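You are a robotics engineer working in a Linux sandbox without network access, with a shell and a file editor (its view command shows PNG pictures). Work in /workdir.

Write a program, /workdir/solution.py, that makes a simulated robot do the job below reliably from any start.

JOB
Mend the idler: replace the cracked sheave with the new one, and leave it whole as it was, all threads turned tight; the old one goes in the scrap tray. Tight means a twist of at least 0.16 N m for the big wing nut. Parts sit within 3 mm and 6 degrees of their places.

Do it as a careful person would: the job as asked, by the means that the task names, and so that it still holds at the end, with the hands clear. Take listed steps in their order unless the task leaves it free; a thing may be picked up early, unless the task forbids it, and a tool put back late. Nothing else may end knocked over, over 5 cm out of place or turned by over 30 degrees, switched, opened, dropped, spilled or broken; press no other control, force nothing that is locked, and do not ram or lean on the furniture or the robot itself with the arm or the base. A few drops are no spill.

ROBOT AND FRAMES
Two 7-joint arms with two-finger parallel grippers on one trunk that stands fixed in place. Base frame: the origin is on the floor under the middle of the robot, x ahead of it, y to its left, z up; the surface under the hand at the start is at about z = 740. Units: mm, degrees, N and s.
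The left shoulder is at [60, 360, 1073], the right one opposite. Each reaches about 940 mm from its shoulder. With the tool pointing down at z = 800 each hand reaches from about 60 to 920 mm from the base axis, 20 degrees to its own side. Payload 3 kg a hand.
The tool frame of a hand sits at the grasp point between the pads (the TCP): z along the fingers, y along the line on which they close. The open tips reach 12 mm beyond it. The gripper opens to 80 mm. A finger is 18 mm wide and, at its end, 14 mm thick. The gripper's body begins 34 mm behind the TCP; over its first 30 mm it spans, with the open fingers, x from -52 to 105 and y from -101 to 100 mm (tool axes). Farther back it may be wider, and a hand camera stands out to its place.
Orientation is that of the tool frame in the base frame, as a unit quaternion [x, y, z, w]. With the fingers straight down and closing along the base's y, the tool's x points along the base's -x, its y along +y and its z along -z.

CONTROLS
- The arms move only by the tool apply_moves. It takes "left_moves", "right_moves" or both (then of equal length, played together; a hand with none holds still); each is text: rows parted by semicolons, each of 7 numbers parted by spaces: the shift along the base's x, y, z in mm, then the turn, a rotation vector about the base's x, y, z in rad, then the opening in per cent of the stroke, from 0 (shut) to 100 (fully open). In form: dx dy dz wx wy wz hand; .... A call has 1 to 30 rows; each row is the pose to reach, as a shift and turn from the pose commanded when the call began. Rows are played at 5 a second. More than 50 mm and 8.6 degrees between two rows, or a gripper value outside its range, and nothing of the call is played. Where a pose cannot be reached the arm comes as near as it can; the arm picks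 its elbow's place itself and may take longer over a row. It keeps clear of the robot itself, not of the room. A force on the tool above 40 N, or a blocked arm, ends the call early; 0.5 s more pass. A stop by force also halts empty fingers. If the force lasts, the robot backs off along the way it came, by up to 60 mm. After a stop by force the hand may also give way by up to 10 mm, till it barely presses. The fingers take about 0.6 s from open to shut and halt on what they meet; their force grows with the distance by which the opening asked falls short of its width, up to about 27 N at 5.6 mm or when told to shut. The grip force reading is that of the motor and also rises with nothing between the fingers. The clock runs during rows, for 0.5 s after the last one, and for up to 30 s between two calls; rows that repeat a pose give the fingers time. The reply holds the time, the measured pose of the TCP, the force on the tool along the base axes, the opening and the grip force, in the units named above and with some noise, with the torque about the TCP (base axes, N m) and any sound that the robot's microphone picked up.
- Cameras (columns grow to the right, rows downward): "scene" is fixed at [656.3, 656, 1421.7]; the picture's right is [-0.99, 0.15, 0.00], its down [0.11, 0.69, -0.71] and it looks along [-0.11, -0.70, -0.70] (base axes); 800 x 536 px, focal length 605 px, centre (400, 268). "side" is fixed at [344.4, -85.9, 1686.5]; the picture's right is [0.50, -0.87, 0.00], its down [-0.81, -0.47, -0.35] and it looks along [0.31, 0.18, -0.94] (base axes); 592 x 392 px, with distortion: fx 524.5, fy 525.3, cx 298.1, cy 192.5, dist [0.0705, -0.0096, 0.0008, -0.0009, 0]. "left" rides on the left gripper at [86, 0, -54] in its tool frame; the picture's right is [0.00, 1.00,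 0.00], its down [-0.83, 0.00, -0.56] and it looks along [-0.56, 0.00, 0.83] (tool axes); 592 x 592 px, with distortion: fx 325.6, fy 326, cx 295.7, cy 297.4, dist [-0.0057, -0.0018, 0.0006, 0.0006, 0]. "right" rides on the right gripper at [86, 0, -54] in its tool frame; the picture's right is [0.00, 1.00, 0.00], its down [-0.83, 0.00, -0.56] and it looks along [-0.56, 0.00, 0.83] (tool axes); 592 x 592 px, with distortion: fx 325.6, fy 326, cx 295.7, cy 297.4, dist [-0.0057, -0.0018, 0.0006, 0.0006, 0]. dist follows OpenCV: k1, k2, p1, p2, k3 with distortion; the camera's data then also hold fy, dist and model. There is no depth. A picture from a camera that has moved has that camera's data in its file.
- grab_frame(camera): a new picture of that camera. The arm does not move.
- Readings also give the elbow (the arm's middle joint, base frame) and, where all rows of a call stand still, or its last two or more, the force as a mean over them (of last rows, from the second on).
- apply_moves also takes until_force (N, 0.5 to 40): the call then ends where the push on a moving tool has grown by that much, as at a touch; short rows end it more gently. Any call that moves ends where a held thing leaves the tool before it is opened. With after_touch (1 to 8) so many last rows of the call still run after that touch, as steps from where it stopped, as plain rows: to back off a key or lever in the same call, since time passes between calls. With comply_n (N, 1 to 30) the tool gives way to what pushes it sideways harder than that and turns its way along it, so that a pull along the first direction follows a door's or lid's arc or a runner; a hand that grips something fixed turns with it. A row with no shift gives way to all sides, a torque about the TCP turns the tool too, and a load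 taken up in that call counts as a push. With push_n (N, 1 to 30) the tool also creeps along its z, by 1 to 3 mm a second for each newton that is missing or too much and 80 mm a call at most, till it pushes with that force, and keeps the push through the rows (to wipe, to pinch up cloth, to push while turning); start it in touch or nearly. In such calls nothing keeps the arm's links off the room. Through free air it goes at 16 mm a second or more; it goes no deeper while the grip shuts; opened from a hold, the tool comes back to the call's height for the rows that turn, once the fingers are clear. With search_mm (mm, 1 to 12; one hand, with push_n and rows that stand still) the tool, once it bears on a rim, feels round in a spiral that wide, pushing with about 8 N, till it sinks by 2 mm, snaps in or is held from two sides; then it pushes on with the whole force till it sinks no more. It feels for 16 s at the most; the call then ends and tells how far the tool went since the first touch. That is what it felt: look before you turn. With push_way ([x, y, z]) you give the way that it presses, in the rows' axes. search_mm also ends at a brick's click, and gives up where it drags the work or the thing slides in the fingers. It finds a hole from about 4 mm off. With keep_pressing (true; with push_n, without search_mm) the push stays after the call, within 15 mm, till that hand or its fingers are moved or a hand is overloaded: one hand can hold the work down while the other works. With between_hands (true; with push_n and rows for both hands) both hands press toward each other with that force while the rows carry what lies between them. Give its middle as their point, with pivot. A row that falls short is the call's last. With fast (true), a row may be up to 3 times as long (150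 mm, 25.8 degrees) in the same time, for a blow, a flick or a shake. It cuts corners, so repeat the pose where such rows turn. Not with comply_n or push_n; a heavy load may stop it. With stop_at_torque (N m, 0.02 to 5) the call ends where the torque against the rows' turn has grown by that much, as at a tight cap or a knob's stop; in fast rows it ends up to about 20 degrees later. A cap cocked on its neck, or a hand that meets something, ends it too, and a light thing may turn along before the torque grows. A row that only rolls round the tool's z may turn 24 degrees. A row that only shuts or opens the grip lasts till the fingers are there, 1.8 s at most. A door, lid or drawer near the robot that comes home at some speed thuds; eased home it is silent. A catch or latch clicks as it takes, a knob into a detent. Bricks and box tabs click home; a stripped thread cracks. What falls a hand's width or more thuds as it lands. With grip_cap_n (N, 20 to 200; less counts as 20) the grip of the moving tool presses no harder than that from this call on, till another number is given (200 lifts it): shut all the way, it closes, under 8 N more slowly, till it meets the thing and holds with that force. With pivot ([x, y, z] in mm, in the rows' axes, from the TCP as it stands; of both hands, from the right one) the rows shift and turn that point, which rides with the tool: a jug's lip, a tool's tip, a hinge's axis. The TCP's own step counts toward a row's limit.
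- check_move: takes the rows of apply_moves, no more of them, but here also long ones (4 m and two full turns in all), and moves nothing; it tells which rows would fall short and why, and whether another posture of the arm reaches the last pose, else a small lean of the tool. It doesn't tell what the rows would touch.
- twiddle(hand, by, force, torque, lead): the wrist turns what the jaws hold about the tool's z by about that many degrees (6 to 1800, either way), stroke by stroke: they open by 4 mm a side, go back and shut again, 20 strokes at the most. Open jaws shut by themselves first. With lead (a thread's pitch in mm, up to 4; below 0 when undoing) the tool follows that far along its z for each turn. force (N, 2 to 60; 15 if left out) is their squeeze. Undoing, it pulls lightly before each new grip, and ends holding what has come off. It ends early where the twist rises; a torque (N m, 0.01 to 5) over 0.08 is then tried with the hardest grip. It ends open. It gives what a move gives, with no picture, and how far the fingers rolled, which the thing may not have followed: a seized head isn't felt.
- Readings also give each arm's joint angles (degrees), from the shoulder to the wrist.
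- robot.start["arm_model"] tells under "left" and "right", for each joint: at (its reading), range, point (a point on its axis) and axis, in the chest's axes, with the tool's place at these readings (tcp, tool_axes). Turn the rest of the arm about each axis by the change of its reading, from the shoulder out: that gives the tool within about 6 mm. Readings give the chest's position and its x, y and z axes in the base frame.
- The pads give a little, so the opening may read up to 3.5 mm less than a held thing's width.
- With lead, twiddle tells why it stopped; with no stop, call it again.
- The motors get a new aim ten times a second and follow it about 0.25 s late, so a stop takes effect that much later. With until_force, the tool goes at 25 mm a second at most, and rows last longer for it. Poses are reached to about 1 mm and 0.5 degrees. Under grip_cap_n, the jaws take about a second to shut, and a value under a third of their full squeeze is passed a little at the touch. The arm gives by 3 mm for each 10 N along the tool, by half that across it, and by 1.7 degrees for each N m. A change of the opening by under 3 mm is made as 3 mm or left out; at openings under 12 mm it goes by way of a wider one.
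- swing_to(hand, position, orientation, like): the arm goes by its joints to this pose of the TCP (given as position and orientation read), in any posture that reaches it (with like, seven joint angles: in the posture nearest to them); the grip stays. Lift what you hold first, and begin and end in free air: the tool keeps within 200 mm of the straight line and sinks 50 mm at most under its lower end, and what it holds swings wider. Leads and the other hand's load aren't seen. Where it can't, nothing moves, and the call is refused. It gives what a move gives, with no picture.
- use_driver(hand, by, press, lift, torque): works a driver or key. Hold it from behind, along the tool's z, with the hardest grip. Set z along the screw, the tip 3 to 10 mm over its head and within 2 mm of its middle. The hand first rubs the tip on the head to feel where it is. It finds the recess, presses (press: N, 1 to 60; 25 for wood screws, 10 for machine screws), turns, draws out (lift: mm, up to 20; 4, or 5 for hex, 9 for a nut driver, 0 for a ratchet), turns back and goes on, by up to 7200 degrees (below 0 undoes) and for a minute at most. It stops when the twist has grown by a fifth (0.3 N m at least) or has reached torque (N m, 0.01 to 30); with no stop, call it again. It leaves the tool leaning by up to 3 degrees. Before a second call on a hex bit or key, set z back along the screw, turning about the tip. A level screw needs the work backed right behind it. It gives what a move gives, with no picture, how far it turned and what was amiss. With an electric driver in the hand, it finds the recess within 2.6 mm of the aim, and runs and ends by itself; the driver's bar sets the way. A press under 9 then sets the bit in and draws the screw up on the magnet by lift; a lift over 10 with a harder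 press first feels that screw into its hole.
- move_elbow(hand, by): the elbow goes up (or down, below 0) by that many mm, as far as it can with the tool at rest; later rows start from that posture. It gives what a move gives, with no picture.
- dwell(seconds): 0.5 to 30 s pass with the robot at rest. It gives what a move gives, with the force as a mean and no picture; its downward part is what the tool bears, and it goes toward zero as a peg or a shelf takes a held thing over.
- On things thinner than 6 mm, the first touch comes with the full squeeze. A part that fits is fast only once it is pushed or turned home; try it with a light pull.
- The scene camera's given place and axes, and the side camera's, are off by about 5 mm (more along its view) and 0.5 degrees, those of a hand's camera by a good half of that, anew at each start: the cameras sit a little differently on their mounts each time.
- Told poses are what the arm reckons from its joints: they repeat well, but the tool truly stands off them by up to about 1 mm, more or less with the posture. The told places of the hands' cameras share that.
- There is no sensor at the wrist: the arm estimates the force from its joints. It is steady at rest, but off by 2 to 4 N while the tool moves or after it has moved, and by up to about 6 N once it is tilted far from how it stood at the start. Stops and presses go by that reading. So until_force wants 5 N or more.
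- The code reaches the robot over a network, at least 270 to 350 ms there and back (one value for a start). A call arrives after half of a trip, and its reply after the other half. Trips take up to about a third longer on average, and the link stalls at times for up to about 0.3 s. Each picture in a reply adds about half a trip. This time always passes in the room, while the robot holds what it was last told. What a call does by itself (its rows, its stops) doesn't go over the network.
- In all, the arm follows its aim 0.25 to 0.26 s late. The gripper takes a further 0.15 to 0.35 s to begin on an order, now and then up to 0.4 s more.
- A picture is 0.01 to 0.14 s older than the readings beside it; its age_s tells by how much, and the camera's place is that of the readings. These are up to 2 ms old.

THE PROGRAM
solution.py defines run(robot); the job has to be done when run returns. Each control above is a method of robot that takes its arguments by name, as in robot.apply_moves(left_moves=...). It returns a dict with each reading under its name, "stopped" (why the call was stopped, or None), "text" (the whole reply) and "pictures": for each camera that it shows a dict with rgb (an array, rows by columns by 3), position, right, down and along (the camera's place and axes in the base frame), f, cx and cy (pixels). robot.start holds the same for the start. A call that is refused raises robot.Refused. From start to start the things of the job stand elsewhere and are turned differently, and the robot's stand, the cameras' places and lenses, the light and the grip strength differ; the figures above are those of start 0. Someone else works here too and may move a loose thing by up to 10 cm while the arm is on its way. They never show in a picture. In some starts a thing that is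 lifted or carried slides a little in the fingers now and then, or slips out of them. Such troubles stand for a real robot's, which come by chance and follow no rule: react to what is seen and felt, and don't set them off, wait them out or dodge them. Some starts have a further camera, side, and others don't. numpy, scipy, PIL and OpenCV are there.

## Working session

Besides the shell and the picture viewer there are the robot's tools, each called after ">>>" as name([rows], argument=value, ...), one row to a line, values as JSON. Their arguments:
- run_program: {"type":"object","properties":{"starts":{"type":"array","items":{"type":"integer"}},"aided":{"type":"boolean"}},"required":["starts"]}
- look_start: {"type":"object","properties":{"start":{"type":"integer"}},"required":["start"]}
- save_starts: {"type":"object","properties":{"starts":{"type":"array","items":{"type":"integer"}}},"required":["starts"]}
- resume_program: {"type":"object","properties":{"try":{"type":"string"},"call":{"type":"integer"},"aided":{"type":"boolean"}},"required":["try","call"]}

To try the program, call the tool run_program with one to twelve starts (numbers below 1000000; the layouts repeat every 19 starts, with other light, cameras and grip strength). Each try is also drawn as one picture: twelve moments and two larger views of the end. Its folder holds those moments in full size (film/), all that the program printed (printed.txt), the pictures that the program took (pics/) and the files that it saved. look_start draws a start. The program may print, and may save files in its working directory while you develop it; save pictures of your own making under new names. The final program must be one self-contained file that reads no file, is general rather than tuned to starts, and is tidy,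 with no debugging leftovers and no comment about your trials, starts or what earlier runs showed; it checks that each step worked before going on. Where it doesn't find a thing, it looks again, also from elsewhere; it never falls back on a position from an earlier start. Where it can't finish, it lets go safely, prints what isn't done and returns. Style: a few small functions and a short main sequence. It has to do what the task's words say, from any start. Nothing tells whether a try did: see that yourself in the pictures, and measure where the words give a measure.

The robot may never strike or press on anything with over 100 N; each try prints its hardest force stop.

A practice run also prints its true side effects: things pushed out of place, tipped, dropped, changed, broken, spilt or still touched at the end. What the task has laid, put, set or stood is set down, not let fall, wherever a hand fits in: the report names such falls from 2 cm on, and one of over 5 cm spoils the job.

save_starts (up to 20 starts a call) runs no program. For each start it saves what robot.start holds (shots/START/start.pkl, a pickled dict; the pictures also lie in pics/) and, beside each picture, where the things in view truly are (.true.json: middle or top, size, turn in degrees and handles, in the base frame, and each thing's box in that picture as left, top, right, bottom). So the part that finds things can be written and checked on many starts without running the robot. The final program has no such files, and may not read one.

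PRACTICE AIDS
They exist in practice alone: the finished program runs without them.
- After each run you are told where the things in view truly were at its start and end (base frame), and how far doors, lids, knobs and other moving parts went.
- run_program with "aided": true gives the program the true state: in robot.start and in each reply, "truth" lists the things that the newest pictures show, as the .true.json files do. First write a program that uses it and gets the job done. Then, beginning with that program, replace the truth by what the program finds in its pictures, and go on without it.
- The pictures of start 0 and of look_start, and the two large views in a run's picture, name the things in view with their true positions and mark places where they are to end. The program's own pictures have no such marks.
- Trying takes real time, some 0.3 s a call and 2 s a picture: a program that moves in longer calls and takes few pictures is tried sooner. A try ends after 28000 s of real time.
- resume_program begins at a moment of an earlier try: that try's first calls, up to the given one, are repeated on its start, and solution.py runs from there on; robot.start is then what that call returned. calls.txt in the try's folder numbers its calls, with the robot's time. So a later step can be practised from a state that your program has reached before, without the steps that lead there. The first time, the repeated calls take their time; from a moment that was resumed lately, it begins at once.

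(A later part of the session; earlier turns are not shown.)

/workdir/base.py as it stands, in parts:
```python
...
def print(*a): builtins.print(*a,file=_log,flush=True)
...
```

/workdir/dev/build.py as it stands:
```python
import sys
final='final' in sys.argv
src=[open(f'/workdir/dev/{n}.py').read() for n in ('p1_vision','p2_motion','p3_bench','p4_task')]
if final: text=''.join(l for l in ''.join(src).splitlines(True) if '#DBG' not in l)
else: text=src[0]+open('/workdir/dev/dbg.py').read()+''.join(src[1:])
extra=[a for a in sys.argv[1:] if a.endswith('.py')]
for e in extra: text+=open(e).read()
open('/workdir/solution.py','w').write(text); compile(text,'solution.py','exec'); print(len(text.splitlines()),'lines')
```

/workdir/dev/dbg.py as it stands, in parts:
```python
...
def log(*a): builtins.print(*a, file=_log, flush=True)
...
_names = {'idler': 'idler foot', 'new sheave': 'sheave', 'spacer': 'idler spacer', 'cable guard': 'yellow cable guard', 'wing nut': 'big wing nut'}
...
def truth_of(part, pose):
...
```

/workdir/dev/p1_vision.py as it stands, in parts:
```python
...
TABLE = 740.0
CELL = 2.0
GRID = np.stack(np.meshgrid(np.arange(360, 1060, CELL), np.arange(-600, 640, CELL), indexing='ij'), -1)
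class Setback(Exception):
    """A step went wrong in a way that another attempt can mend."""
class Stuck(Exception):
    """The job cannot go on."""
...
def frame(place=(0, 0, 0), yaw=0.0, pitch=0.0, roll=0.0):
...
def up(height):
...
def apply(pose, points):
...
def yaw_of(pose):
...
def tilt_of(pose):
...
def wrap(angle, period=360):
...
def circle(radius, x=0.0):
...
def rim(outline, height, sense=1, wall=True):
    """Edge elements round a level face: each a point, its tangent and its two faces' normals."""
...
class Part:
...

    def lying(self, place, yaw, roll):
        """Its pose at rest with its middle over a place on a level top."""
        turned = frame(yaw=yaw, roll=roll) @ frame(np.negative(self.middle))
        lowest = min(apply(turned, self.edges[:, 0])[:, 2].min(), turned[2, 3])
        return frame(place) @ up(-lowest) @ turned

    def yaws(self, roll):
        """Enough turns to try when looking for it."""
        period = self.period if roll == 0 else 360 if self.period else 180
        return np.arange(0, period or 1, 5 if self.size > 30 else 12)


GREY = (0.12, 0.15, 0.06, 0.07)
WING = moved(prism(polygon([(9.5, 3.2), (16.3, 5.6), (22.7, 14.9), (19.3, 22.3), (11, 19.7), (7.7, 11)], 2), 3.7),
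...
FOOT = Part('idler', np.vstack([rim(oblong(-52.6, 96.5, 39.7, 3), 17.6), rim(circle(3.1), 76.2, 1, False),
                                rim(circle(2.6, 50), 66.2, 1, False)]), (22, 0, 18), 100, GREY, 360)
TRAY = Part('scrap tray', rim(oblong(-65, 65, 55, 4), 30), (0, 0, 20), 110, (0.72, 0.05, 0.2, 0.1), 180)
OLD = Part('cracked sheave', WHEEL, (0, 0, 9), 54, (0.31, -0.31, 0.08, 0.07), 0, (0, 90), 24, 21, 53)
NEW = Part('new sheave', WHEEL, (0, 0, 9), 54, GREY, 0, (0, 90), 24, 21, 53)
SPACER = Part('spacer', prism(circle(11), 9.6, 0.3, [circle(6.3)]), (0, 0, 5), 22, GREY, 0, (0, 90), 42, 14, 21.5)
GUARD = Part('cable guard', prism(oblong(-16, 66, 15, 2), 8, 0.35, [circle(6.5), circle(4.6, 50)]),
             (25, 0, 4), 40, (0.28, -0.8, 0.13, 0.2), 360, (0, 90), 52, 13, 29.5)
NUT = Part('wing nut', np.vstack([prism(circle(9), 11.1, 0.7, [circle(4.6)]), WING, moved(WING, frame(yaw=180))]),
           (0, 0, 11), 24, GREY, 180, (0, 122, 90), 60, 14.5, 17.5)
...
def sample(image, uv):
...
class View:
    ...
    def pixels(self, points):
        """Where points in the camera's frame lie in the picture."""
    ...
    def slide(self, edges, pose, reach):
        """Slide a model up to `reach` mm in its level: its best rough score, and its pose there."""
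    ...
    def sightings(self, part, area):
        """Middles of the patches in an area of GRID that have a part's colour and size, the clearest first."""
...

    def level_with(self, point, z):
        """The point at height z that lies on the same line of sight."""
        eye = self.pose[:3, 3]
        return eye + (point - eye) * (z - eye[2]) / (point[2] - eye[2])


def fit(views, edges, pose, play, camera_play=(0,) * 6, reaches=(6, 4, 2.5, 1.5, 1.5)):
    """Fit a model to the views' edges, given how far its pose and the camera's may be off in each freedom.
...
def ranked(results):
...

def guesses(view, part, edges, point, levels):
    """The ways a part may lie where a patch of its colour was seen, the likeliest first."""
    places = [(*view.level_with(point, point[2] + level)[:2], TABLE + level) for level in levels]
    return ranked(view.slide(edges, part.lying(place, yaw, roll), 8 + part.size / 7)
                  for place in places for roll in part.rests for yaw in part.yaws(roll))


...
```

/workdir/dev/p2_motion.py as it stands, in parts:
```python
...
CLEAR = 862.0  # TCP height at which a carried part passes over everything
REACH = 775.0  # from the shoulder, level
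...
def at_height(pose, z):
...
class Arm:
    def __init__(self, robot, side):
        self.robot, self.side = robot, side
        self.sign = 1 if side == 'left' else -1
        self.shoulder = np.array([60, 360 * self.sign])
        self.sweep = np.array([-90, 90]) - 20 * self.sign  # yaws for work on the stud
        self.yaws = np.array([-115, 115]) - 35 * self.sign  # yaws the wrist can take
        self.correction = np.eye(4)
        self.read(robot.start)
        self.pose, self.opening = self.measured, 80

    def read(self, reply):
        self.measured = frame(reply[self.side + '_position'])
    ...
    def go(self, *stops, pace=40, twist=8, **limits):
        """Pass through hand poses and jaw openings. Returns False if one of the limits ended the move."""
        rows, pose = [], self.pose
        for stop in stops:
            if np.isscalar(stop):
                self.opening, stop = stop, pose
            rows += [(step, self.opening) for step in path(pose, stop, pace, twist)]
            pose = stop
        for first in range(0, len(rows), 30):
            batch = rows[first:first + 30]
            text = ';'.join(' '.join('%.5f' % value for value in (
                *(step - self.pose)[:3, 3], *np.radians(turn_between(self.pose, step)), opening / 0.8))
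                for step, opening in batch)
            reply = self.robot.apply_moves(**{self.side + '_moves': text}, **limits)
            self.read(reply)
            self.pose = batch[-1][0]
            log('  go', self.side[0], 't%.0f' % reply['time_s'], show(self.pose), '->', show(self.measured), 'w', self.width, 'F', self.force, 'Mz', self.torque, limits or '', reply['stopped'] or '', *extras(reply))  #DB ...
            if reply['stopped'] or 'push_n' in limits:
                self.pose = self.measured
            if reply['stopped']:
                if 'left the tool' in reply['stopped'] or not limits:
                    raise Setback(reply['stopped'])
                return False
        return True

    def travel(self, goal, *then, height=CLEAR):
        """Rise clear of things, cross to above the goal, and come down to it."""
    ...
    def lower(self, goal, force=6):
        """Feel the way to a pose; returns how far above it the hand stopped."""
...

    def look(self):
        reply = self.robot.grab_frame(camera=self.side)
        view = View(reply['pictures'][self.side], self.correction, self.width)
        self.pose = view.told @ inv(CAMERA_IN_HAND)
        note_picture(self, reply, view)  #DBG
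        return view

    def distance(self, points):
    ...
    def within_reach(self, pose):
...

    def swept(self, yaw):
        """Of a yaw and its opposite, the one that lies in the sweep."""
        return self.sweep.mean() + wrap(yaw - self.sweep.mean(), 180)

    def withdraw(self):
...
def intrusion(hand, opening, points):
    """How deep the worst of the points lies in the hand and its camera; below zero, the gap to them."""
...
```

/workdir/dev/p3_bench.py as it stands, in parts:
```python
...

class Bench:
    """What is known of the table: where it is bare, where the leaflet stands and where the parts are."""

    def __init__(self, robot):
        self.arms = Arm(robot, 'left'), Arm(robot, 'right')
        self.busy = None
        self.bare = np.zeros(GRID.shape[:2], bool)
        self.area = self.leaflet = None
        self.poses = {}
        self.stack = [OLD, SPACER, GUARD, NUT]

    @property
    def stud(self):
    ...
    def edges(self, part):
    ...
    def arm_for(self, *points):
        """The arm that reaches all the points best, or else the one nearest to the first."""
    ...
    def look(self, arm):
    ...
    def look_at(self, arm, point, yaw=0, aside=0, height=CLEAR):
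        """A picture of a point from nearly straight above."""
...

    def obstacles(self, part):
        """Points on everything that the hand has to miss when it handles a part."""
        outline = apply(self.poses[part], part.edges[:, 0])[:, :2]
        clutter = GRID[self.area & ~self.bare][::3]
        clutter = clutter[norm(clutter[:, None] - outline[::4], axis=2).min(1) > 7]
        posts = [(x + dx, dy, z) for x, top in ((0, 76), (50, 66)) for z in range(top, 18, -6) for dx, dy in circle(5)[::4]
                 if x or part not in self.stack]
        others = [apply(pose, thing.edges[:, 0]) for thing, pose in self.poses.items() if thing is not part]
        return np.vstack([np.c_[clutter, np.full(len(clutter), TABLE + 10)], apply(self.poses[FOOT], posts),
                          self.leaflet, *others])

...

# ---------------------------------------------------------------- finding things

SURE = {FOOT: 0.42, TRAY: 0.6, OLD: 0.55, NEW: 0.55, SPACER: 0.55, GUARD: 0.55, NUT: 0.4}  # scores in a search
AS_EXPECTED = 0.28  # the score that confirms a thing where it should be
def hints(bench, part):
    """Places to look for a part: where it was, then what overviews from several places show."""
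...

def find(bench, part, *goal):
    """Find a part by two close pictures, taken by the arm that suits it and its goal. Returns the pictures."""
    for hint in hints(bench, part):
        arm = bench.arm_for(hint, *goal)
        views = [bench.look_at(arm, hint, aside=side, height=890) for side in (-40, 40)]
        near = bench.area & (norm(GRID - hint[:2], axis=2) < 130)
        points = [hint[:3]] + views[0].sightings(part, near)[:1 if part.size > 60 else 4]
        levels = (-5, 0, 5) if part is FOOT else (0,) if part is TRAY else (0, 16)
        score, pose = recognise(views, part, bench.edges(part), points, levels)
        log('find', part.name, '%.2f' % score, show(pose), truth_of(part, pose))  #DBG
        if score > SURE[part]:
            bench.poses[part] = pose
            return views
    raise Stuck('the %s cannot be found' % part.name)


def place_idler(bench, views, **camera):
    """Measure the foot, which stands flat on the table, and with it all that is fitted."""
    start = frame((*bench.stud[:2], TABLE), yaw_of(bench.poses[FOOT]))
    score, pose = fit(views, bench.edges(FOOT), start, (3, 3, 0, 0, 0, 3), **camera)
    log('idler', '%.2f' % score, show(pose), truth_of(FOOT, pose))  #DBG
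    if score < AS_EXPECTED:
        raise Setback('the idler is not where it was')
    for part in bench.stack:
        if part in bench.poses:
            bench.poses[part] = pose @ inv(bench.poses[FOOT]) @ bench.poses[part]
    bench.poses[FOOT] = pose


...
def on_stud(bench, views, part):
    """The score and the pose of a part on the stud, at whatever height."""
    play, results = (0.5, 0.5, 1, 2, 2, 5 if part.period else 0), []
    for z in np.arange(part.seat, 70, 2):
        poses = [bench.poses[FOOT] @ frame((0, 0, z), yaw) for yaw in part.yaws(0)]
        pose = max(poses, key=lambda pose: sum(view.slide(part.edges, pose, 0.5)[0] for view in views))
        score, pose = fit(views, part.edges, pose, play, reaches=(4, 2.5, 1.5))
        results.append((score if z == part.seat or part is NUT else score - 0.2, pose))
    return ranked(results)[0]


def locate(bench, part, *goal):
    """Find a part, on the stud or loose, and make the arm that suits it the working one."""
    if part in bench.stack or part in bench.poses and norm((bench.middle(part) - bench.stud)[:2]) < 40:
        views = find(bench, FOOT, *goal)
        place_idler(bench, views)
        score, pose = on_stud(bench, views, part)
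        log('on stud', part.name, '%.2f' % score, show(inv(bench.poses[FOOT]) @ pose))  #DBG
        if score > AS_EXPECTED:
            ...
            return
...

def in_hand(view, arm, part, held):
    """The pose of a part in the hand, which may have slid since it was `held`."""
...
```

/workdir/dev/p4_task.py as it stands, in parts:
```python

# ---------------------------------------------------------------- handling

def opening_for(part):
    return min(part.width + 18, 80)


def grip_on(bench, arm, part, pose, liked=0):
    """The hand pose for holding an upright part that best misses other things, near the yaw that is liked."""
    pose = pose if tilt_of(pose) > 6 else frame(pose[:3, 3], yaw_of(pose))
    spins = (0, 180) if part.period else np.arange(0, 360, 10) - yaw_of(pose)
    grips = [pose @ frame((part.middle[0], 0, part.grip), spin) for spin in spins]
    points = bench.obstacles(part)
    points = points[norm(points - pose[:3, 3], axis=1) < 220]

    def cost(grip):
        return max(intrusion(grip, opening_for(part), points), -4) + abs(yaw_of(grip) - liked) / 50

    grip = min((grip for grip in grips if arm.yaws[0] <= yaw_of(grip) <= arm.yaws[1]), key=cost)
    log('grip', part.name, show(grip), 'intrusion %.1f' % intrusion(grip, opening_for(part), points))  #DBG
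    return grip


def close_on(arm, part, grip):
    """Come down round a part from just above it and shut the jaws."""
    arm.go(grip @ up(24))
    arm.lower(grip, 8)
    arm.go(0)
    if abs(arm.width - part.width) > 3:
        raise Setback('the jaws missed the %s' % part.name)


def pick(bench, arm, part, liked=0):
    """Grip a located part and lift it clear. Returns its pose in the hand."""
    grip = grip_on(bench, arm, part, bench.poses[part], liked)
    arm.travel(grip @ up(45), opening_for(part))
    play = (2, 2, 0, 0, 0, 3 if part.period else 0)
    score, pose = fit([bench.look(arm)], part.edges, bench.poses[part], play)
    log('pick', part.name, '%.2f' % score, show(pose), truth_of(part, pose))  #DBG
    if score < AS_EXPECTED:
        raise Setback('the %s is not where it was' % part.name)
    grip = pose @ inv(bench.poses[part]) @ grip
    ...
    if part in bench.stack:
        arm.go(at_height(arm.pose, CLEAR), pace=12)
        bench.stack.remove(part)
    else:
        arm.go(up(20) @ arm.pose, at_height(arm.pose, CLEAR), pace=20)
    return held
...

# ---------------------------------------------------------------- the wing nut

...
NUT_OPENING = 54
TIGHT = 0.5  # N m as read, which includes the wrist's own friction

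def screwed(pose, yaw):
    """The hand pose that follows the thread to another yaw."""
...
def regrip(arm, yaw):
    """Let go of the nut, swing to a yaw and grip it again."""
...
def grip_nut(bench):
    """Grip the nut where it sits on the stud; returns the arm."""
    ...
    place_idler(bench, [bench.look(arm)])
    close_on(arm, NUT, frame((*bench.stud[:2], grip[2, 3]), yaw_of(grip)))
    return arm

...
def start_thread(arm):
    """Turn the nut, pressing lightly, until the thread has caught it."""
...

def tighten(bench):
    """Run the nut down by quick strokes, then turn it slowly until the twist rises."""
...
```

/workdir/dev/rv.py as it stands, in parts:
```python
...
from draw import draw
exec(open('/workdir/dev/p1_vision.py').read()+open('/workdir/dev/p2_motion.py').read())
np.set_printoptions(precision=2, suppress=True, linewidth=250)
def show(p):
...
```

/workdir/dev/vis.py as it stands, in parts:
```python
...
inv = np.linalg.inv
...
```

View /workdir/v/a.png

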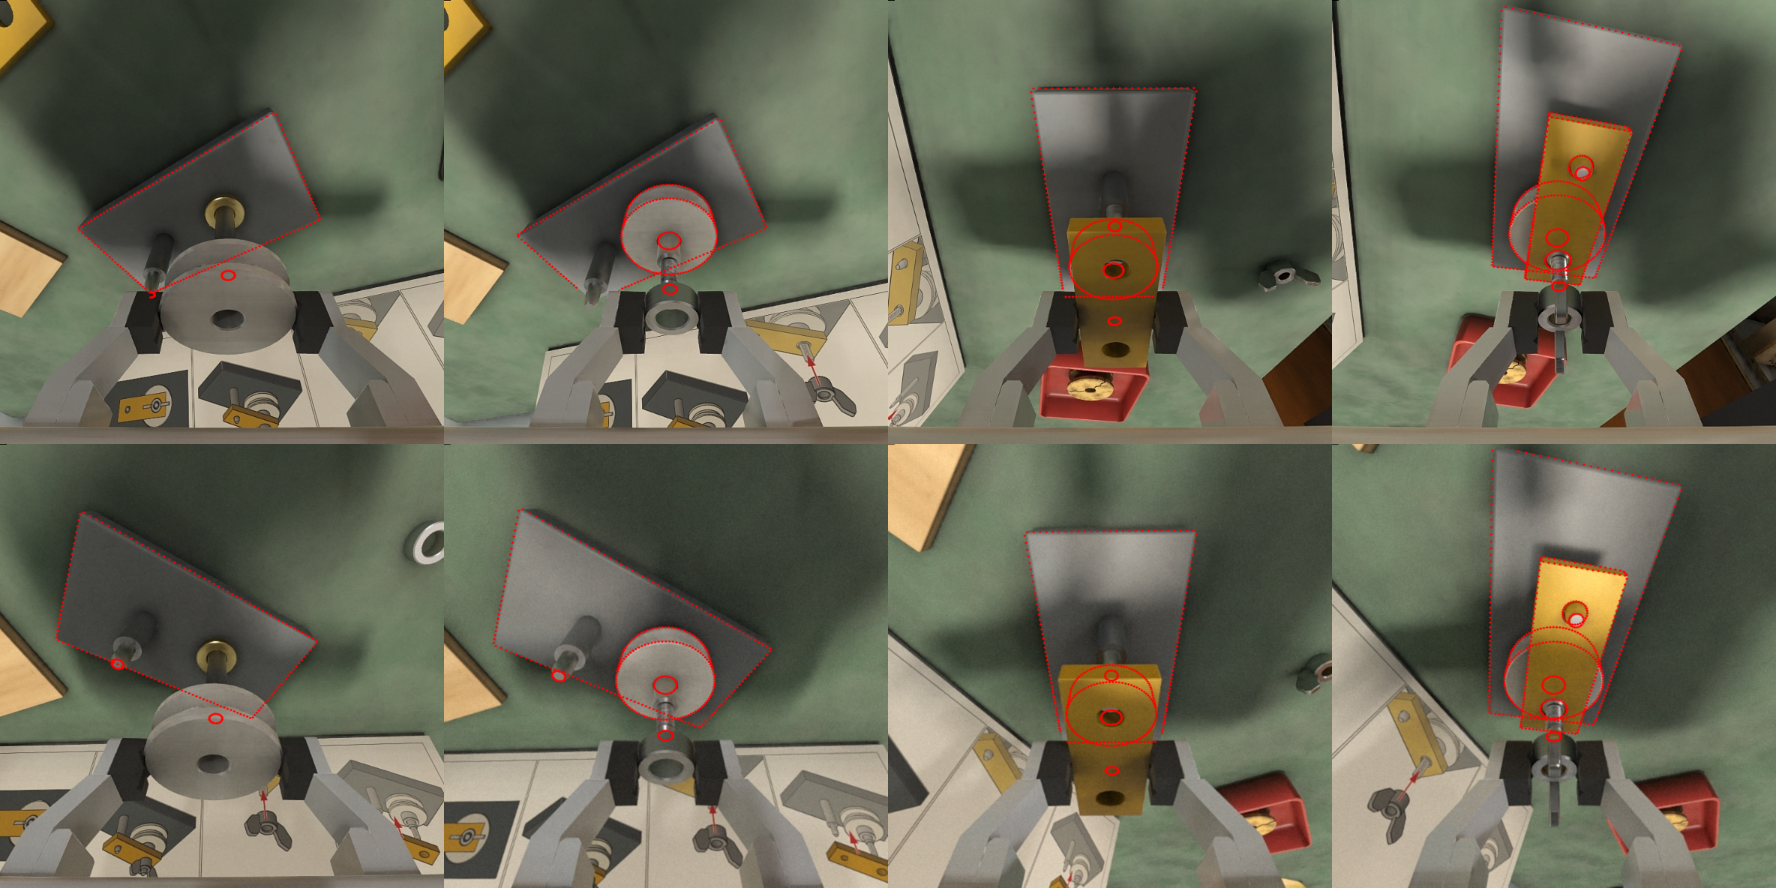

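```bash
cd /workdir && cat > dev/x1.py <<'EOF'

def T(arm, part):
    arm.look(); t=_truth[_names.get(part.name, part.name)]; return np.array(t['centre'],float), t['yaw'], t['tilt']
def run(robot):
    bench=Bench(robot); bench.arms[0].withdraw(); arm=bench.arms[1]
    arm.travel(frame((620,-100,1040))); arm.look(); log({k:(v['centre'],v['yaw'],v['tilt']) for k,v in _truth.items()})
    for part,top,push in ((GUARD,8,6),(GUARD,8,12),(SPACER,10,6),(SPACER,10,12),(NUT,14,6)):
        c,y,t=T(arm,part)
        arm.travel(frame((*c[:2],740+top+12+15),wrap(y,180)),0)
        arm.lower(at_height(arm.pose,740+top+12-4),5)
        d=np.array([0,25,0])*(1 if push==6 else -1)
        arm.go(frame(d)@arm.pose,pace=5,push_n=push)
        arm.go(at_height(arm.pose,862))
        c2,y2,t2=T(arm,part); log('DRAG',part.name,push,c,y,t,'->',c2,y2,t2)
        arm.travel(frame((620,-100,1040)))
EOF
python3 dev/build.py dev/x1.py
```

```text
1020 lines
```

>>> resume_program(try="013_start4", call=135, aided=true)

```text
start 4: the program crashed; ended at 295 s after 3 calls; force stops 0; side effects: none; picture: runs/014_start4/film.png
truly, at the start (base frame, mm): idler foot middle [662.0, -127.0, 778.0], turned -100.0 degrees; sheave middle [734.0, -337.0, 758.0], turned 137.0 degrees; idler spacer middle [666.0, -105.0, 787.0], turned -100.0 degrees; yellow cable guard middle [662.0, -130.0, 796.0], turned -100.0 degrees; big wing nut middle [666.0, -105.0, 811.0], turned -100.0 degrees; cracked sheave middle [666.0, -105.0, 773.0], turned -100.0 degrees; scrap tray top [700.0, 155.0, 744.0], turned -90.0 degrees; scrap tray middle [700.0, 155.0, 755.0], turned -90.0 degrees; sheave board middle [679.0, -298.0, 748.0], turned -70.0 degrees
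truly, at the end (base frame, mm): idler foot middle [662.0, -127.0, 778.0], turned -100.0 degrees; brass thrust ring middle [666.0, -105.0, 761.0], turned -100.0 degrees; sheave middle [734.0, -337.0, 758.0], turned 137.0 degrees; idler spacer middle [658.0, 29.0, 745.0], turned -120.0 degrees; yellow cable guard middle [580.0, 66.0, 744.0], turned -99.0 degrees; big wing nut middle [555.0, -21.0, 751.0], turned -161.0 degrees; cracked sheave middle [699.0, 155.0, 753.0], turned -124.0 degrees; scrap tray top [700.0, 155.0, 744.0], turned -90.0 degrees; idler leaflet middle [918.0, -125.0, 885.0], turned -90.0 degrees; sheave board middle [679.0, -298.0, 748.0], turned -70.0 degrees; scrap tray middle [700.0, 155.0, 755.0], turned -90.0 degrees; duster middle [774.0, 529.0, 760.0], its own corners [[704.0, 443.0, 741.0], [802.0, 486.0, 741.0], [869.0, 648.0, 758.0], [751.0, 462.0, 798.0]], 27% lying open
Traceback (most recent call last):
  File "solution.py", line 1011, in run
    arm.travel(frame((620,-100,1040))); arm.look(); log({k:(v['centre'],v['yaw'],v['tilt']) for k,v in _truth.items()})
                                                                        ~^^^^^^^
KeyError: 'yaw'
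```

```bash
cd /workdir && sed -i "s/; log({k:.*$//" dev/x1.py && python3 dev/build.py dev/x1.py
```

```text
1020 lines
```

>>> resume_program(try="013_start4", call=135, aided=true)

```text
start 4: the program ran to its end; ended at 358 s after 38 calls; force stops 0; side effects: idler nut is still touched; picture: runs/015_start4/film.png
truly, at the start (base frame, mm): idler foot middle [662.0, -127.0, 778.0], turned -100.0 degrees; sheave middle [734.0, -337.0, 758.0], turned 137.0 degrees; idler spacer middle [666.0, -105.0, 787.0], turned -100.0 degrees; yellow cable guard middle [662.0, -130.0, 796.0], turned -100.0 degrees; big wing nut middle [666.0, -105.0, 811.0], turned -100.0 degrees; cracked sheave middle [666.0, -105.0, 773.0], turned -100.0 degrees; scrap tray top [700.0, 155.0, 744.0], turned -90.0 degrees; scrap tray middle [700.0, 155.0, 755.0], turned -90.0 degrees; sheave board middle [679.0, -298.0, 748.0], turned -70.0 degrees
truly, at the end (base frame, mm): idler foot middle [662.0, -127.0, 778.0], turned -100.0 degrees; brass thrust ring middle [666.0, -105.0, 761.0], turned -100.0 degrees; sheave middle [734.0, -337.0, 758.0], turned 137.0 degrees; idler spacer middle [659.0, 30.0, 745.0], turned -119.0 degrees; yellow cable guard middle [581.0, 67.0, 744.0], turned -99.0 degrees; big wing nut middle [620.0, -107.0, 1024.0], turned 180.0 degrees; cracked sheave middle [699.0, 155.0, 753.0], turned -124.0 degrees; scrap tray top [700.0, 155.0, 744.0], turned -90.0 degrees; idler leaflet middle [918.0, -125.0, 885.0], turned -90.0 degrees; sheave board middle [679.0, -298.0, 748.0], turned -70.0 degrees; scrap tray middle [700.0, 155.0, 755.0], turned -90.0 degrees; duster middle [774.0, 529.0, 760.0], its own corners [[704.0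, 443.0, 741.0], [802.0, 486.0, 741.0], [869.0, 648.0, 758.0], [751.0, 462.0, 798.0]], 27% lying open
```

```bash
cd /workdir && grep 'DRAG\|push_n\|until' runs/015_start4/log.txt | cut -c1-200
```

```text
  go r t302 [580.0 66.0 756.0 y81.0 t0.0,0.0] -> [580.2 65.4 761.0 y80.9 t-0.1,-0.1] w 0.0 F [-1.5, 0.3, -0.1] Mz 0.16 {'until_force': 5} stopped in row 5 (right hand): the force on the tool changed b
  go r t303 [580.2 90.4 761.0 y80.9 t-0.1,-0.1] -> [581.4 90.7 761.2 y80.8 t-0.1,-0.1] w 0.0 F [-1.1, -3.9, 5.8] Mz 0.13 {'push_n': 6} 
DRAG cable guard 6 [580.  66. 744.] -99.0 0 -> [581.  91. 744.] -99.0 0
  go r t315 [581.0 91.0 756.0 y81.0 t0.0,0.0] -> [581.3 91.2 761.2 y80.8 t-0.1,-0.2] w 0.0 F [-1.0, 0.1, -0.7] Mz 0.09 {'until_force': 5} stopped in row 5 (right hand): the force on the tool changed b
  go r t317 [581.3 66.2 761.2 y80.8 t-0.1,-0.2] -> [582.7 70.2 761.1 y80.9 t-0.3,-0.4] w 0.0 F [-1.4, 7.3, 11.3] Mz 0.06 {'push_n': 12} 
DRAG cable guard 12 [581.  91. 744.] -99.0 0 -> [581.  67. 744.] -99.0 0
  go r t328 [658.0 29.0 758.0 y60.0 t0.0,0.0] -> [658.5 29.3 763.2 y59.9 t0.3,-0.1] w 0.0 F [-0.8, 0.4, -1.2] Mz -0.05 {'until_force': 5} stopped in row 5 (right hand): the force on the tool changed b
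  go r t330 [658.5 54.3 763.2 y59.9 t0.3,-0.1] -> [659.5 53.2 763.2 y60.3 t-0.1,-0.1] w 0.0 F [-0.4, -4.3, 8.7] Mz 0.04 {'push_n': 6} 
DRAG spacer 6 [658.  29. 745.] -120.0 0 -> [659.  52. 745.] -119.0 0
  go r t340 [659.0 52.0 758.0 y61.0 t0.0,0.0] -> [659.4 51.3 763.0 y61.1 t-0.5,0.1] w 0.0 F [-0.6, 0.0, 0.6] Mz 0.19 {'until_force': 5} stopped in row 5 (right hand): the force on the tool changed by 
  go r t342 [659.4 26.3 763.0 y61.1 t-0.5,0.1] -> [660.6 30.1 763.1 y61.1 t-0.6,-0.3] w 0.0 F [-0.3, 6.1, 11.0] Mz 0.06 {'push_n': 12} 
DRAG spacer 12 [659.  52. 745.] -119.0 0 -> [659.  30. 745.] -119.0 0
  go r t352 [555.0 -21.0 762.0 y19.0 t0.0,0.0] -> [555.6 -19.9 768.3 y18.9 t-0.1,0.3] w 0.0 F [-1.1, -0.2, 0.5] Mz 0.11 {'until_force': 5} stopped in row 5 (right hand): the force on the tool changed 
  go r t354 [555.6 5.1 768.3 y18.9 t-0.1,0.3] -> [556.5 3.2 767.3 y18.8 t-0.3,0.4] w 0.0 F [-0.5, -5.8, 7.0] Mz -0.05 {'push_n': 6} 
DRAG wing nut 6 [555. -21. 751.] -161.0 0 -> [557.  -1. 842.] -161.0 0
```

```bash
cd /workdir && cp -r dev /tmp/dev_v1 && python3 - <<'EOF'
def sub(f,a,b,n=1):
    s=open(f).read(); assert s.count(a)>=1,(f,a); open(f,'w').write(s.replace(a,b,n))
f='dev/p1_vision.py'
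sub(f,'''    def lying(self, place, yaw, roll):
        """Its pose at rest with its middle over a place on a level top."""
        turned = frame(yaw=yaw, roll=roll) @ frame(np.negative(self.middle))
        lowest = min(apply(turned, self.edges[:, 0])[:, 2].min(), turned[2, 3])
        return frame(place) @ up(-lowest) @ turned

    def yaws(self, roll):
        """Enough turns to try when looking for it."""
        period = self.period if roll == 0 else 360 if self.period else 180
        return np.arange(0, period or 1, 5 if self.size > 30 else 12)
''','''    def points(self, pose):
        return apply(pose, self.edges[:, 0])

    def lying(self, place, attitude):
        """Its pose in an attitude, resting on a level top with its middle over a place."""
        turned = attitude @ frame(np.negative(self.middle))
        return frame(place) @ up(-min(self.points(turned)[:, 2].min(), turned[2, 3])) @ turned

    def attitudes(self, leaning=False):
        """Enough ways of lying, or of leaning on something, to try when looking for it."""
        for pitch, roll in LEANS if leaning else [(0, roll) for roll in self.rests]:
            period = self.period if pitch == roll == 0 else 360 if self.period else 180
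            for yaw in np.arange(0, period or 1, 5 if self.size > 30 and not leaning else 12):
                yield frame(yaw=yaw, pitch=pitch, roll=roll)
''')
sub(f,"GREY = (0.12","LEANS = (0, 0), (0, 30), (0, -30), (0, 60), (0, -60), (25, 0), (-25, 0)\nGREY = (0.12")
sub(f,'''    def level_with(self''','''    def tells_apart(self, part, pose):
        """The two sheaves share a shape: whether the colour at this pose is right for the part."""
        face = apply(inv(self.pose) @ pose, rim(circle(17), 9)[:, 0])
        blue = np.median(sample(self.tint, self.pixels(face)[None])[..., 1])
        return part not in (OLD, NEW) or (blue < (OLD.colour[1] + NEW.colour[1]) / 2) == (part is OLD)

    def level_with(self''')
s=open(f).read(); i=s.index('def guesses(')
s=s[:i]+'''def guesses(view, part, edges, point, levels, leaning=False):
    """The ways a part may lie where a patch of its colour was seen, the likeliest first."""
    places = [(*view.level_with(point, point[2] + level)[:2], TABLE + level) for level in levels]
    return ranked(view.slide(edges, part.lying(place, attitude), 8 + part.size / 7)
                  for attitude in part.attitudes(leaning) for place in places)


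def recognise(views, part, edges, points, levels, leaning):
    """The score and the pose of a part that two views show near one of the points."""
    first, second = views
    lean = 0 if part in (FOOT, TRAY) else 8
    play = (5, 5, 5, lean, lean, 8 if part.period else 0)
    tries = ranked(guess for point in points for guess in guesses(first, part, edges, point, levels, leaning)[:4])
    results = []
    for _, pose in tries[:12]:
        _, pose = fit([first], edges, pose, play, reaches=(10, 6, 4, 2))
        middle = apply(pose, part.middle)
        shifts = [first.level_with(middle, middle[2] + rise) - middle for rise in range(-12, 13, 2)]
        _, pose = ranked(second.slide(edges, frame(shift) @ pose, 1) for shift in shifts)[0]
        results.append(fit(views, edges, pose, play))
    return ranked(result for result in results if first.tells_apart(part, result[1]))[0]
'''
open(f,'w').write(s)

f='dev/p2_motion.py'
sub(f,"        self.pose, self.opening = self.measured, 80\n","        self.pose, self.opening = self.measured, 80\n        self.load = self.held = None  # the part being carried, and its pose in the hand\n")
sub(f,'''            if reply['stopped']:
                if 'left the tool' in reply['stopped'] or not limits:
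                    raise Setback(reply['stopped'])
                return False
''','''            if self.load and self.width < 3:
                raise Setback('the %s slipped out' % self.load.name)
            if reply['stopped']:
                if 'left the tool' in reply['stopped'] or not limits:
                    raise Setback(reply['stopped'])
                return False
''')
sub(f,'''    def look(self):''','''    def release(self, opening):
        """Open the jaws, then rise clear."""
        self.load = None
        self.go(opening, self.pose, at_height(self.pose, max(self.pose[2, 3], CLEAR)))

    def look(self):''')
sub(f,'''    def swept(self, yaw):''','''    def can_turn_to(self, yaw):
        return self.yaws[0] <= yaw <= self.yaws[1]

    def swept(self, yaw):''')

f='dev/p3_bench.py'
s=open(f).read()
i=s.index('    def obstacles(self, part)'); j=s.index('# ---------------------------------------------------------------- finding things')
s=s[:i]+'''    def footprint(self, part):
        """The cells of GRID under a part."""
        cells = np.int32((part.points(self.poses[part])[:, :2] - GRID[0, 0]) / CELL)
        return cv2.fillConvexPoly(np.zeros(self.bare.shape, np.uint8), cv2.convexHull(cells[:, ::-1].copy()), 1) > 0

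    def clutter(self, part):
        """The cells of GRID taken by anything other than this part."""
        taken = ~self.bare & (clearance(self.footprint(part)) > 16)
        return np.any([taken] + [self.footprint(other) for other in self.poses if other is not part], axis=0)

    def obstacles(self, part):
        """Points on everything that the hand has to miss when it handles a part."""
        ground = np.dstack([GRID, TABLE + np.where(self.clutter(part), 10, -4)])[::2, ::2][self.area[::2, ::2]]
        posts = [(x + dx, dy, z) for x, top in ((0, 76), (50, 66)) for z in range(top, 18, -6)
                 for dx, dy in circle(5)[::4] if x or part not in self.stack]
        others = [other.points(pose) for other, pose in self.poses.items() if other is not part]
        return np.vstack([ground, apply(self.poses[FOOT], posts), self.leaflet, *others])

    def room(self, part):
        """For each cell of GRID, how far it is from other things and from the table's edge."""
        return clearance(cv2.medianBlur(np.uint8(self.clutter(part) | ~self.area), 3) > 0)

    def free_spot(self, part, arms):
        """A bare place near the idler, with room for the hand, that these arms reach."""
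        room, away = self.room(part), norm(GRID - self.middle(FOOT)[:2], axis=2)
        usable = (room > 45) & (away > 155) & (GRID[..., 0] < self.leaflet[:, 0].min() - 100)
        for arm in arms:
            usable &= arm.distance(GRID) < REACH - 10
        if not usable.any():
            raise Stuck('there is no free place on the table')
        return np.r_[GRID[usable][np.argmax((np.minimum(room, 75) - 0.15 * away)[usable])], TABLE]


'''+s[j:]
s=s.replace('''class Bench:
''','''def clearance(cells):
    """For each cell of GRID, the distance to the nearest of these cells."""
    return cv2.distanceTransform(np.uint8(~cells), cv2.DIST_L2, 5) * CELL


class Bench:
''')
s=s.replace("        self.stack = [OLD, SPACER, GUARD, NUT]\n","        self.stack = [OLD, SPACER, GUARD, NUT]  # what is on the stud\n        self.missed = None  # the part that the last grip failed to take\n")
i=s.index('def find('); j=s.index('def place_idler')
s=s[:i]+'''def find(bench, part, *goal):
    """Find a part by two close pictures, taken by the arm that suits it and its goal. Returns the pictures."""
    searches = {FOOT: [((-5, 0, 5), False)], TRAY: [((0,), False)]}.get(part, [((0, 16), False), ((0, 17, 42, 58), True)])
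    for hint in hints(bench, part):
        arm = bench.arm_for(hint, *goal)
        views = [bench.look_at(arm, hint, aside=side, height=890) for side in (-40, 40)]
        near = bench.area & (norm(GRID - hint[:2], axis=2) < 130)
        points = [hint] + views[0].sightings(part, near)[:1 if part.size > 60 else 3 if part.size > 30 else 6]
        for levels, leaning in searches:
            score, pose = recognise(views, part, bench.edges(part), points, levels, leaning)
            log('find', part.name, '%.2f' % score, show(pose), truth_of(part, pose), 'leaning' * leaning)  #DBG
            if score > SURE[part]:
                flat = tilt_of(pose) < 6 and abs(pose[2, 3] - TABLE) < 2.5
                bench.poses[part] = frame((*pose[:2, 3], TABLE), yaw_of(pose)) if flat else pose
                return views
    raise Stuck('the %s cannot be found' % part.name)


'''+s[j:]
s=s.replace("[bench.poses[FOOT] @ frame((0, 0, z), yaw) for yaw in part.yaws(0)]","[bench.poses[FOOT] @ frame((0, 0, z), yaw) for yaw in range(0, part.period or 1, 6)]")
s=s.replace("norm((bench.middle(part) - bench.stud)[:2]) < 40:","norm((bench.middle(part) - bench.stud)[:2]) < 60:")
i=s.index('def in_hand(')
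s=s[:i]+'''def check_load(arm, view):
    """Measure anew how the carried part lies in the hand, as it may have slid."""
    part, spin = arm.load, 3 if arm.load.period else 0
    score, pose = fit([view], part.edges, arm.pose @ arm.held, (1, 0.5, 0.3, 0.7, 0.7, spin))
    slid = ranked(view.slide(part.edges, arm.pose @ frame((0, 0, z), pitch=pitch) @ arm.held, 6)
                  for z in range(-10, 5, 2) for pitch in range(-30, 31, 10))[:4]
    other = ranked(fit([view], part.edges, guess, (3, 3, 3, 6, 6, spin)) for _, guess in slid)[0]
    log('in hand', part.name, '%.2f' % score, show(inv(arm.pose) @ pose), '| free %.2f' % other[0], show(inv(arm.pose) @ other[1]), '| was', show(arm.held), truth_of(part, pose))  #DBG
    if other[0] > score + 0.05:
        score, pose = other
    if score > AS_EXPECTED:
        arm.held = inv(arm.pose) @ pose
    if score <= AS_EXPECTED or tilt_of(arm.held) > 12:
        raise Setback('the %s has turned in the fingers' % part.name)
'''
open(f,'w').write(s)

f='dev/p4_task.py'
s=open(f).read()
j=s.index('# ---------------------------------------------------------------- the wing nut')
s='''

# ---------------------------------------------------------------- handling

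def upright(pose):
    return tilt_of(pose) < 45


def heading(vector):
    return np.degrees(np.arctan2(vector[1], vector[0]))


def easiest(bench, arm, part, hands, opening, liked=0):
    """Of these hand poses, the one that best misses other things, near the yaw that is liked; and its intrusion."""
    points = bench.obstacles(part)
    points = points[norm(points - hands[0][:3, 3], axis=1) < 220]
    depths = [(hand, intrusion(hand, opening, points)) for hand in hands if arm.can_turn_to(yaw_of(hand))]
    return min(depths, key=lambda pair: max(pair[1], -4) + abs(wrap(yaw_of(pair[0]) - liked)) / 50)


def grips(part, pose):
    """The hand poses that can hold a part: along its bore, or across it if it lies on its side."""
    if upright(pose):
        spins = {GUARD: (0, 180), NUT: (0, 25, -25, 180, 155, -155)}.get(part, np.arange(0, 360, 10) - yaw_of(pose))
        return [pose @ frame((part.middle[0], 0, part.grip), spin) for spin in spins]
    centre = apply(pose, (0, 0, 15) if part is NUT else part.middle)
    lean = -20 if tilt_of(pose) < 100 else 0
    return [frame(centre, heading(pose[:, 2]) + spin, lean) @ frame((-3, 0, 8)) for spin in (0, 180)]


def close_on(arm, grip, width):
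    """Come down to a grip from just above it and shut the jaws; whether they found this width."""
    arm.go(grip @ up(24))
    gap = arm.lower(grip, 8)
    arm.go(0)
    return gap < 4 and abs(arm.width - width) < 3


def drag_clear(bench, arm, part):
    """Slide a hemmed-in part into the open under the shut fingertips; one on its edge topples on the way."""
    pose, middle, room = bench.poses[part], bench.middle(part), bench.room(part)

    def worth(way):
        cells = np.int32((middle[:2] + np.outer(range(10, 101, 10), way[:2]) - GRID[0, 0]) / CELL)
        return room[tuple(np.clip(cells, 0, np.array(room.shape) - 1).T)].mean() + 20 * abs(way @ pose[:3, 2])

    way = max((frame(yaw=yaw)[:3, 0] for yaw in range(0, 360, 10)), key=worth)
    spins = [spin for spin in range(0, 360, 10) if part is not NUT or abs(wrap(spin, 180)) > 45]
    top = part.points(pose)[:, 2].max()
    hands = [frame((*middle[:2], top + 12), yaw_of(pose) + spin) for spin in spins]
    hand, depth = easiest(bench, arm, part, hands, 0)
    log('drag', part.name, show(hand), 'intrusion %.1f' % depth, 'way', way)  #DBG
    arm.travel(up(15) @ hand, 0)
    arm.lower(at_height(hand, middle[2] + 10), 5)
    arm.go(frame(60 * way) @ arm.pose, pace=5, push_n=5)
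    arm.go(at_height(arm.pose, CLEAR))
    bench.poses[part] = frame(60 * way) @ pose


def pick(bench, arm, part, liked=0):
    """Grip a located part and lift it clear."""
    pose, fitted = bench.poses[part], part in bench.stack
    width = 44 if part is NUT and not upright(pose) else part.width
    if not upright(pose):
        liked = heading(-pose[:, 2])
    grip, depth = easiest(bench, arm, part, grips(part, pose), width + 18, liked)
    log('grip', part.name, show(grip), 'intrusion %.1f' % depth)  #DBG
    if not fitted and (depth > 1 or bench.missed is part or part is GUARD and not upright(pose)):
        bench.missed = None
        drag_clear(bench, arm, part)
        raise Setback('the %s had to be drawn clear first' % part.name)
    held = inv(grip) @ pose
    arm.travel(grip @ up(45), width + 18)
    score, pose = fit([bench.look(arm)], part.edges, pose, (2, 2, 0, 0, 0, 3) if upright(pose) else (1,) * 6)
    log('pick', part.name, '%.2f' % score, show(pose), truth_of(part, pose))  #DBG
    if score < AS_EXPECTED:
        raise Setback('the %s is not where it was' % part.name)
    if not part.period:
        pose = frame(apply(pose, part.middle) - bench.middle(part)) @ bench.poses[part]
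    if not close_on(arm, pose @ inv(held), width):
        bench.missed = part
        raise Setback('the jaws missed the %s' % part.name)
    lift(bench, arm, part, held)


def lift(bench, arm, part, held):
    arm.load, arm.held = part, held
    arm.go(at_height(arm.pose, CLEAR), pace=12 if part in bench.stack else 20)
    bench.stack = [other for other in bench.stack if other is not part]


def set_down(bench, arm, place, yaws):
    """Stand the carried part on a place, as nearly upright as the hand can lean, and let go."""
    part, opening = arm.load, arm.width + 18
    lean = wrap(np.degrees(np.arctan2(arm.held[0, 2], arm.held[2, 2])), 360 if part is NUT else 180)
    if part is NUT and not -75 < lean < 50:
        lean -= np.sign(lean) * 88
    pitch = np.clip(-lean, -20, 45)
    hands = [part.lying(place, frame(yaw=yaw, pitch=pitch) @ frame(-arm.held[:3, 3]) @ arm.held) @ inv(arm.held)
             for yaw in (yaws if tilt_of(arm.held) < 30 else arm.sweep)]
    goal, depth = easiest(bench, arm, part, hands, opening, yaws[0])
    log('set down', part.name, show(goal), 'intrusion %.1f' % depth)  #DBG
    arm.travel(up(25) @ goal)
    if arm.lower(up(-3) @ goal) > 17:
        raise Setback('something lies where the %s was to go' % part.name)
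    bench.poses[part] = goal @ arm.held
    arm.release(opening)


def park(bench, arm, yaws=(0, 40, -40), arms=()):
    set_down(bench, arm, bench.free_spot(arm.load, arms or [arm]), yaws)


def insert(bench, arm):
    """Bring the carried part down the stud and let go."""
    part, foot = arm.load, bench.poses[FOOT]
    yaw = arm.sweep[1] if part is NUT else wrap(yaw_of(foot) - yaw_of(arm.held)) if part is GUARD else 0
    if not arm.can_turn_to(yaw):
        return park(bench, arm, [np.clip(yaw, *arm.yaws)])
    view = bench.look_at(arm, bench.stud, yaw)
    place_idler(bench, [view])
    for again in (False, True):
        check_load(arm, arm.look() if again else view)
        spin = yaw_of(bench.poses[FOOT]) if part is GUARD else yaw + yaw_of(arm.held)
        axis = frame(bench.stud, spin) @ inv(arm.held)
        arm.go(up(82) @ axis)
    feel_home(arm, axis[2, 3] + (68 if part is NUT else part.seat))
    arm.load, bench.poses[part] = None, arm.pose @ arm.held
    if part is NUT:
        start_thread(arm)
    arm.release(part.width + 18)


def feel_home(arm, home):
    """Lower a part over the stud till the hand is at this height; where it catches, feel round for the way."""
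    for _ in range(4):
        if arm.lower(at_height(arm.pose, home - 2)) < 5:
            return
        arm.go(arm.pose, arm.pose, push_n=8, search_mm=2.5)
    raise Setback('the %s does not go on to the stud' % arm.load.name)


'''+s[j:]
s=s.replace("TIGHT = 0.5  # N m as read, which includes the wrist's own friction","TWIST = 0.35  # N m; well over the 0.16 that counts as tight, to allow for the reading's noise")
s=s.replace('''    close_on(arm, NUT, frame((*bench.stud[:2], grip[2, 3]), yaw_of(grip)))
''','''    if not close_on(arm, frame((*bench.stud[:2], grip[2, 3]), yaw_of(grip)), NUT.width):
        raise Setback('the jaws missed the wing nut')
''')
s=s.replace('''            arm.go(at_height(arm.pose, CLEAR), pace=12)
            bench.stack.remove(NUT)
            park(bench, arm, NUT, up(-NUT.grip), 35)
''','''            lift(bench, arm, NUT, up(-NUT.grip))
            park(bench, arm)
''')
i=s.index('def tighten(')
s=s[:i]+'''def twist_home(arm, lowest):
    """Turn the gripped nut slowly until it resists, then by small steps until it bears the twist."""
    end, idle, steps = arm.sweep[0], 0.0, 0
    while arm.pose[2, 3] > lowest:
        yaw = yaw_of(arm.pose)
        if yaw < end + 1:
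            regrip(arm, yaw + 180)
            steps = 0
        elif steps:
            arm.go(screwed(arm.pose, yaw - 1), 0, 0)
            if arm.torque - idle > TWIST:
                return
            steps = 8 if arm.torque - idle > 0.12 else steps - 1
        elif not arm.go(screwed(arm.pose, end), twist=3, stop_at_torque=0.3):
            idle, steps = arm.torque, 8
    raise Setback('the wing nut does not tighten')


def tighten(bench):
    """Run the nut down by quick strokes, twist it home and see that it is seated."""
    if not put_on(bench, NUT):
        return False
    arm = grip_nut(bench)
    home = TABLE + NUT.seat + NUT.grip
    while arm.pose[2, 3] > home + 2 and arm.go(screwed(arm.pose, arm.sweep[0]), twist=22.5, stop_at_torque=0.45):
        regrip(arm, arm.sweep[1])
    twist_home(arm, home - 2.5)
    arm.release(NUT_OPENING)
    locate(bench, NUT)
    return seated(bench, NUT)


# ---------------------------------------------------------------- the steps

def seated(bench, part):
    pose = inv(bench.poses[FOOT]) @ bench.poses[part]
    return part in bench.stack and abs(pose[2, 3] - part.seat) < 2.5 and (part is not GUARD or abs(yaw_of(pose)) < 4)


def get_bearings(bench):
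    find(bench, FOOT)
    return True


def take_off(bench, part):
    """Get a part off the idler and on to the table."""
    if part not in bench.stack and norm((bench.middle(part) - bench.middle(FOOT))[:2]) > 150:
        return True
    locate(bench, part)
    arm = bench.busy
    yaw = arm.swept(yaw_of(bench.poses[FOOT])) if part is GUARD else 0
    pick(bench, arm, part, yaw)
    park(bench, arm, [yaw])
    return True


def scrap(bench):
    """Put the cracked sheave in the tray, by way of the table if no arm reaches both."""
    find(bench, TRAY)
    tray = bench.poses[TRAY]
    locate(bench, OLD, tray[:3, 3])
    if (abs(apply(inv(tray), bench.middle(OLD))) < (45, 35, 20)).all():
        return True
    arm = bench.busy
    pick(bench, arm, OLD)
    if arm.distance(tray[:3, 3]) > REACH + 20 or not upright(arm.held):
        park(bench, arm, arms=bench.arms)
        return False
    yaw = wrap(yaw_of(tray) + 90, 180)
    score, tray = fit([bench.look_at(arm, tray[:3, 3], yaw)], TRAY.edges, tray, (3, 3, 0, 0, 0, 3))
    log('tray', '%.2f' % score)  #DBG
    if score < SURE[TRAY]:
        raise Setback('the scrap tray is not where it was')
    set_down(bench, arm, arm.within_reach(tray @ up(4))[:3, 3], [yaw])
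    return False


def put_on(bench, part):
    """Fit a part, by way of the table if it has to be stood up or no arm reaches both it and the stud."""
    locate(bench, part, bench.stud)
    if seated(bench, part) or part is NUT and part in bench.stack:
        return True
    arm, foot_yaw = bench.busy, yaw_of(bench.poses[FOOT])
    pick(bench, arm, part, arm.swept(foot_yaw) - foot_yaw + yaw_of(bench.poses[part]) if part is GUARD else 0)
    if arm.distance(bench.stud) > REACH:
        park(bench, arm, arms=bench.arms)
    elif not upright(arm.held):
        park(bench, arm)
    else:
        insert(bench, arm)
    return False


def let_go(bench):
    """Free the working hand: set down what it carries, or note where that fell."""
    arm = bench.busy
    for _ in range(3):
        if arm.load and arm.width > 3:
            try:
                arm.go(at_height(arm.pose, CLEAR), pace=12)
                bench.stack = [other for other in bench.stack if other is not arm.load]
                bench.look(arm)
                park(bench, arm)
            except Setback as setback:
                print(setback)
    if arm.load:
        bench.poses[arm.load] = arm.load.lying((*arm.pose[:2, 3], TABLE), frame())
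    arm.release(max(arm.width + 18, arm.opening, 40))


def achieve(bench, what, step, *arguments):
    """Repeat a step until it finds its goal reached."""
    for _ in range(14):
        log('==', what)  #DBG
        try:
            if step(bench, *arguments):
                return
        except Setback as setback:
            print('%s: %s; trying again' % (what, setback))
            log('SETBACK', setback)  #DBG
            let_go(bench)
    raise Stuck('too many attempts')
'''+s[s.index('\n\ndef run(robot)'):]
open(f,'w').write(s)
sub('dev/p2_motion.py',"                self.opening, stop = stop, pose","                self.opening, stop = min(stop, 80), pose")
EOF
python3 dev/build.py
```

```text
1070 lines
```

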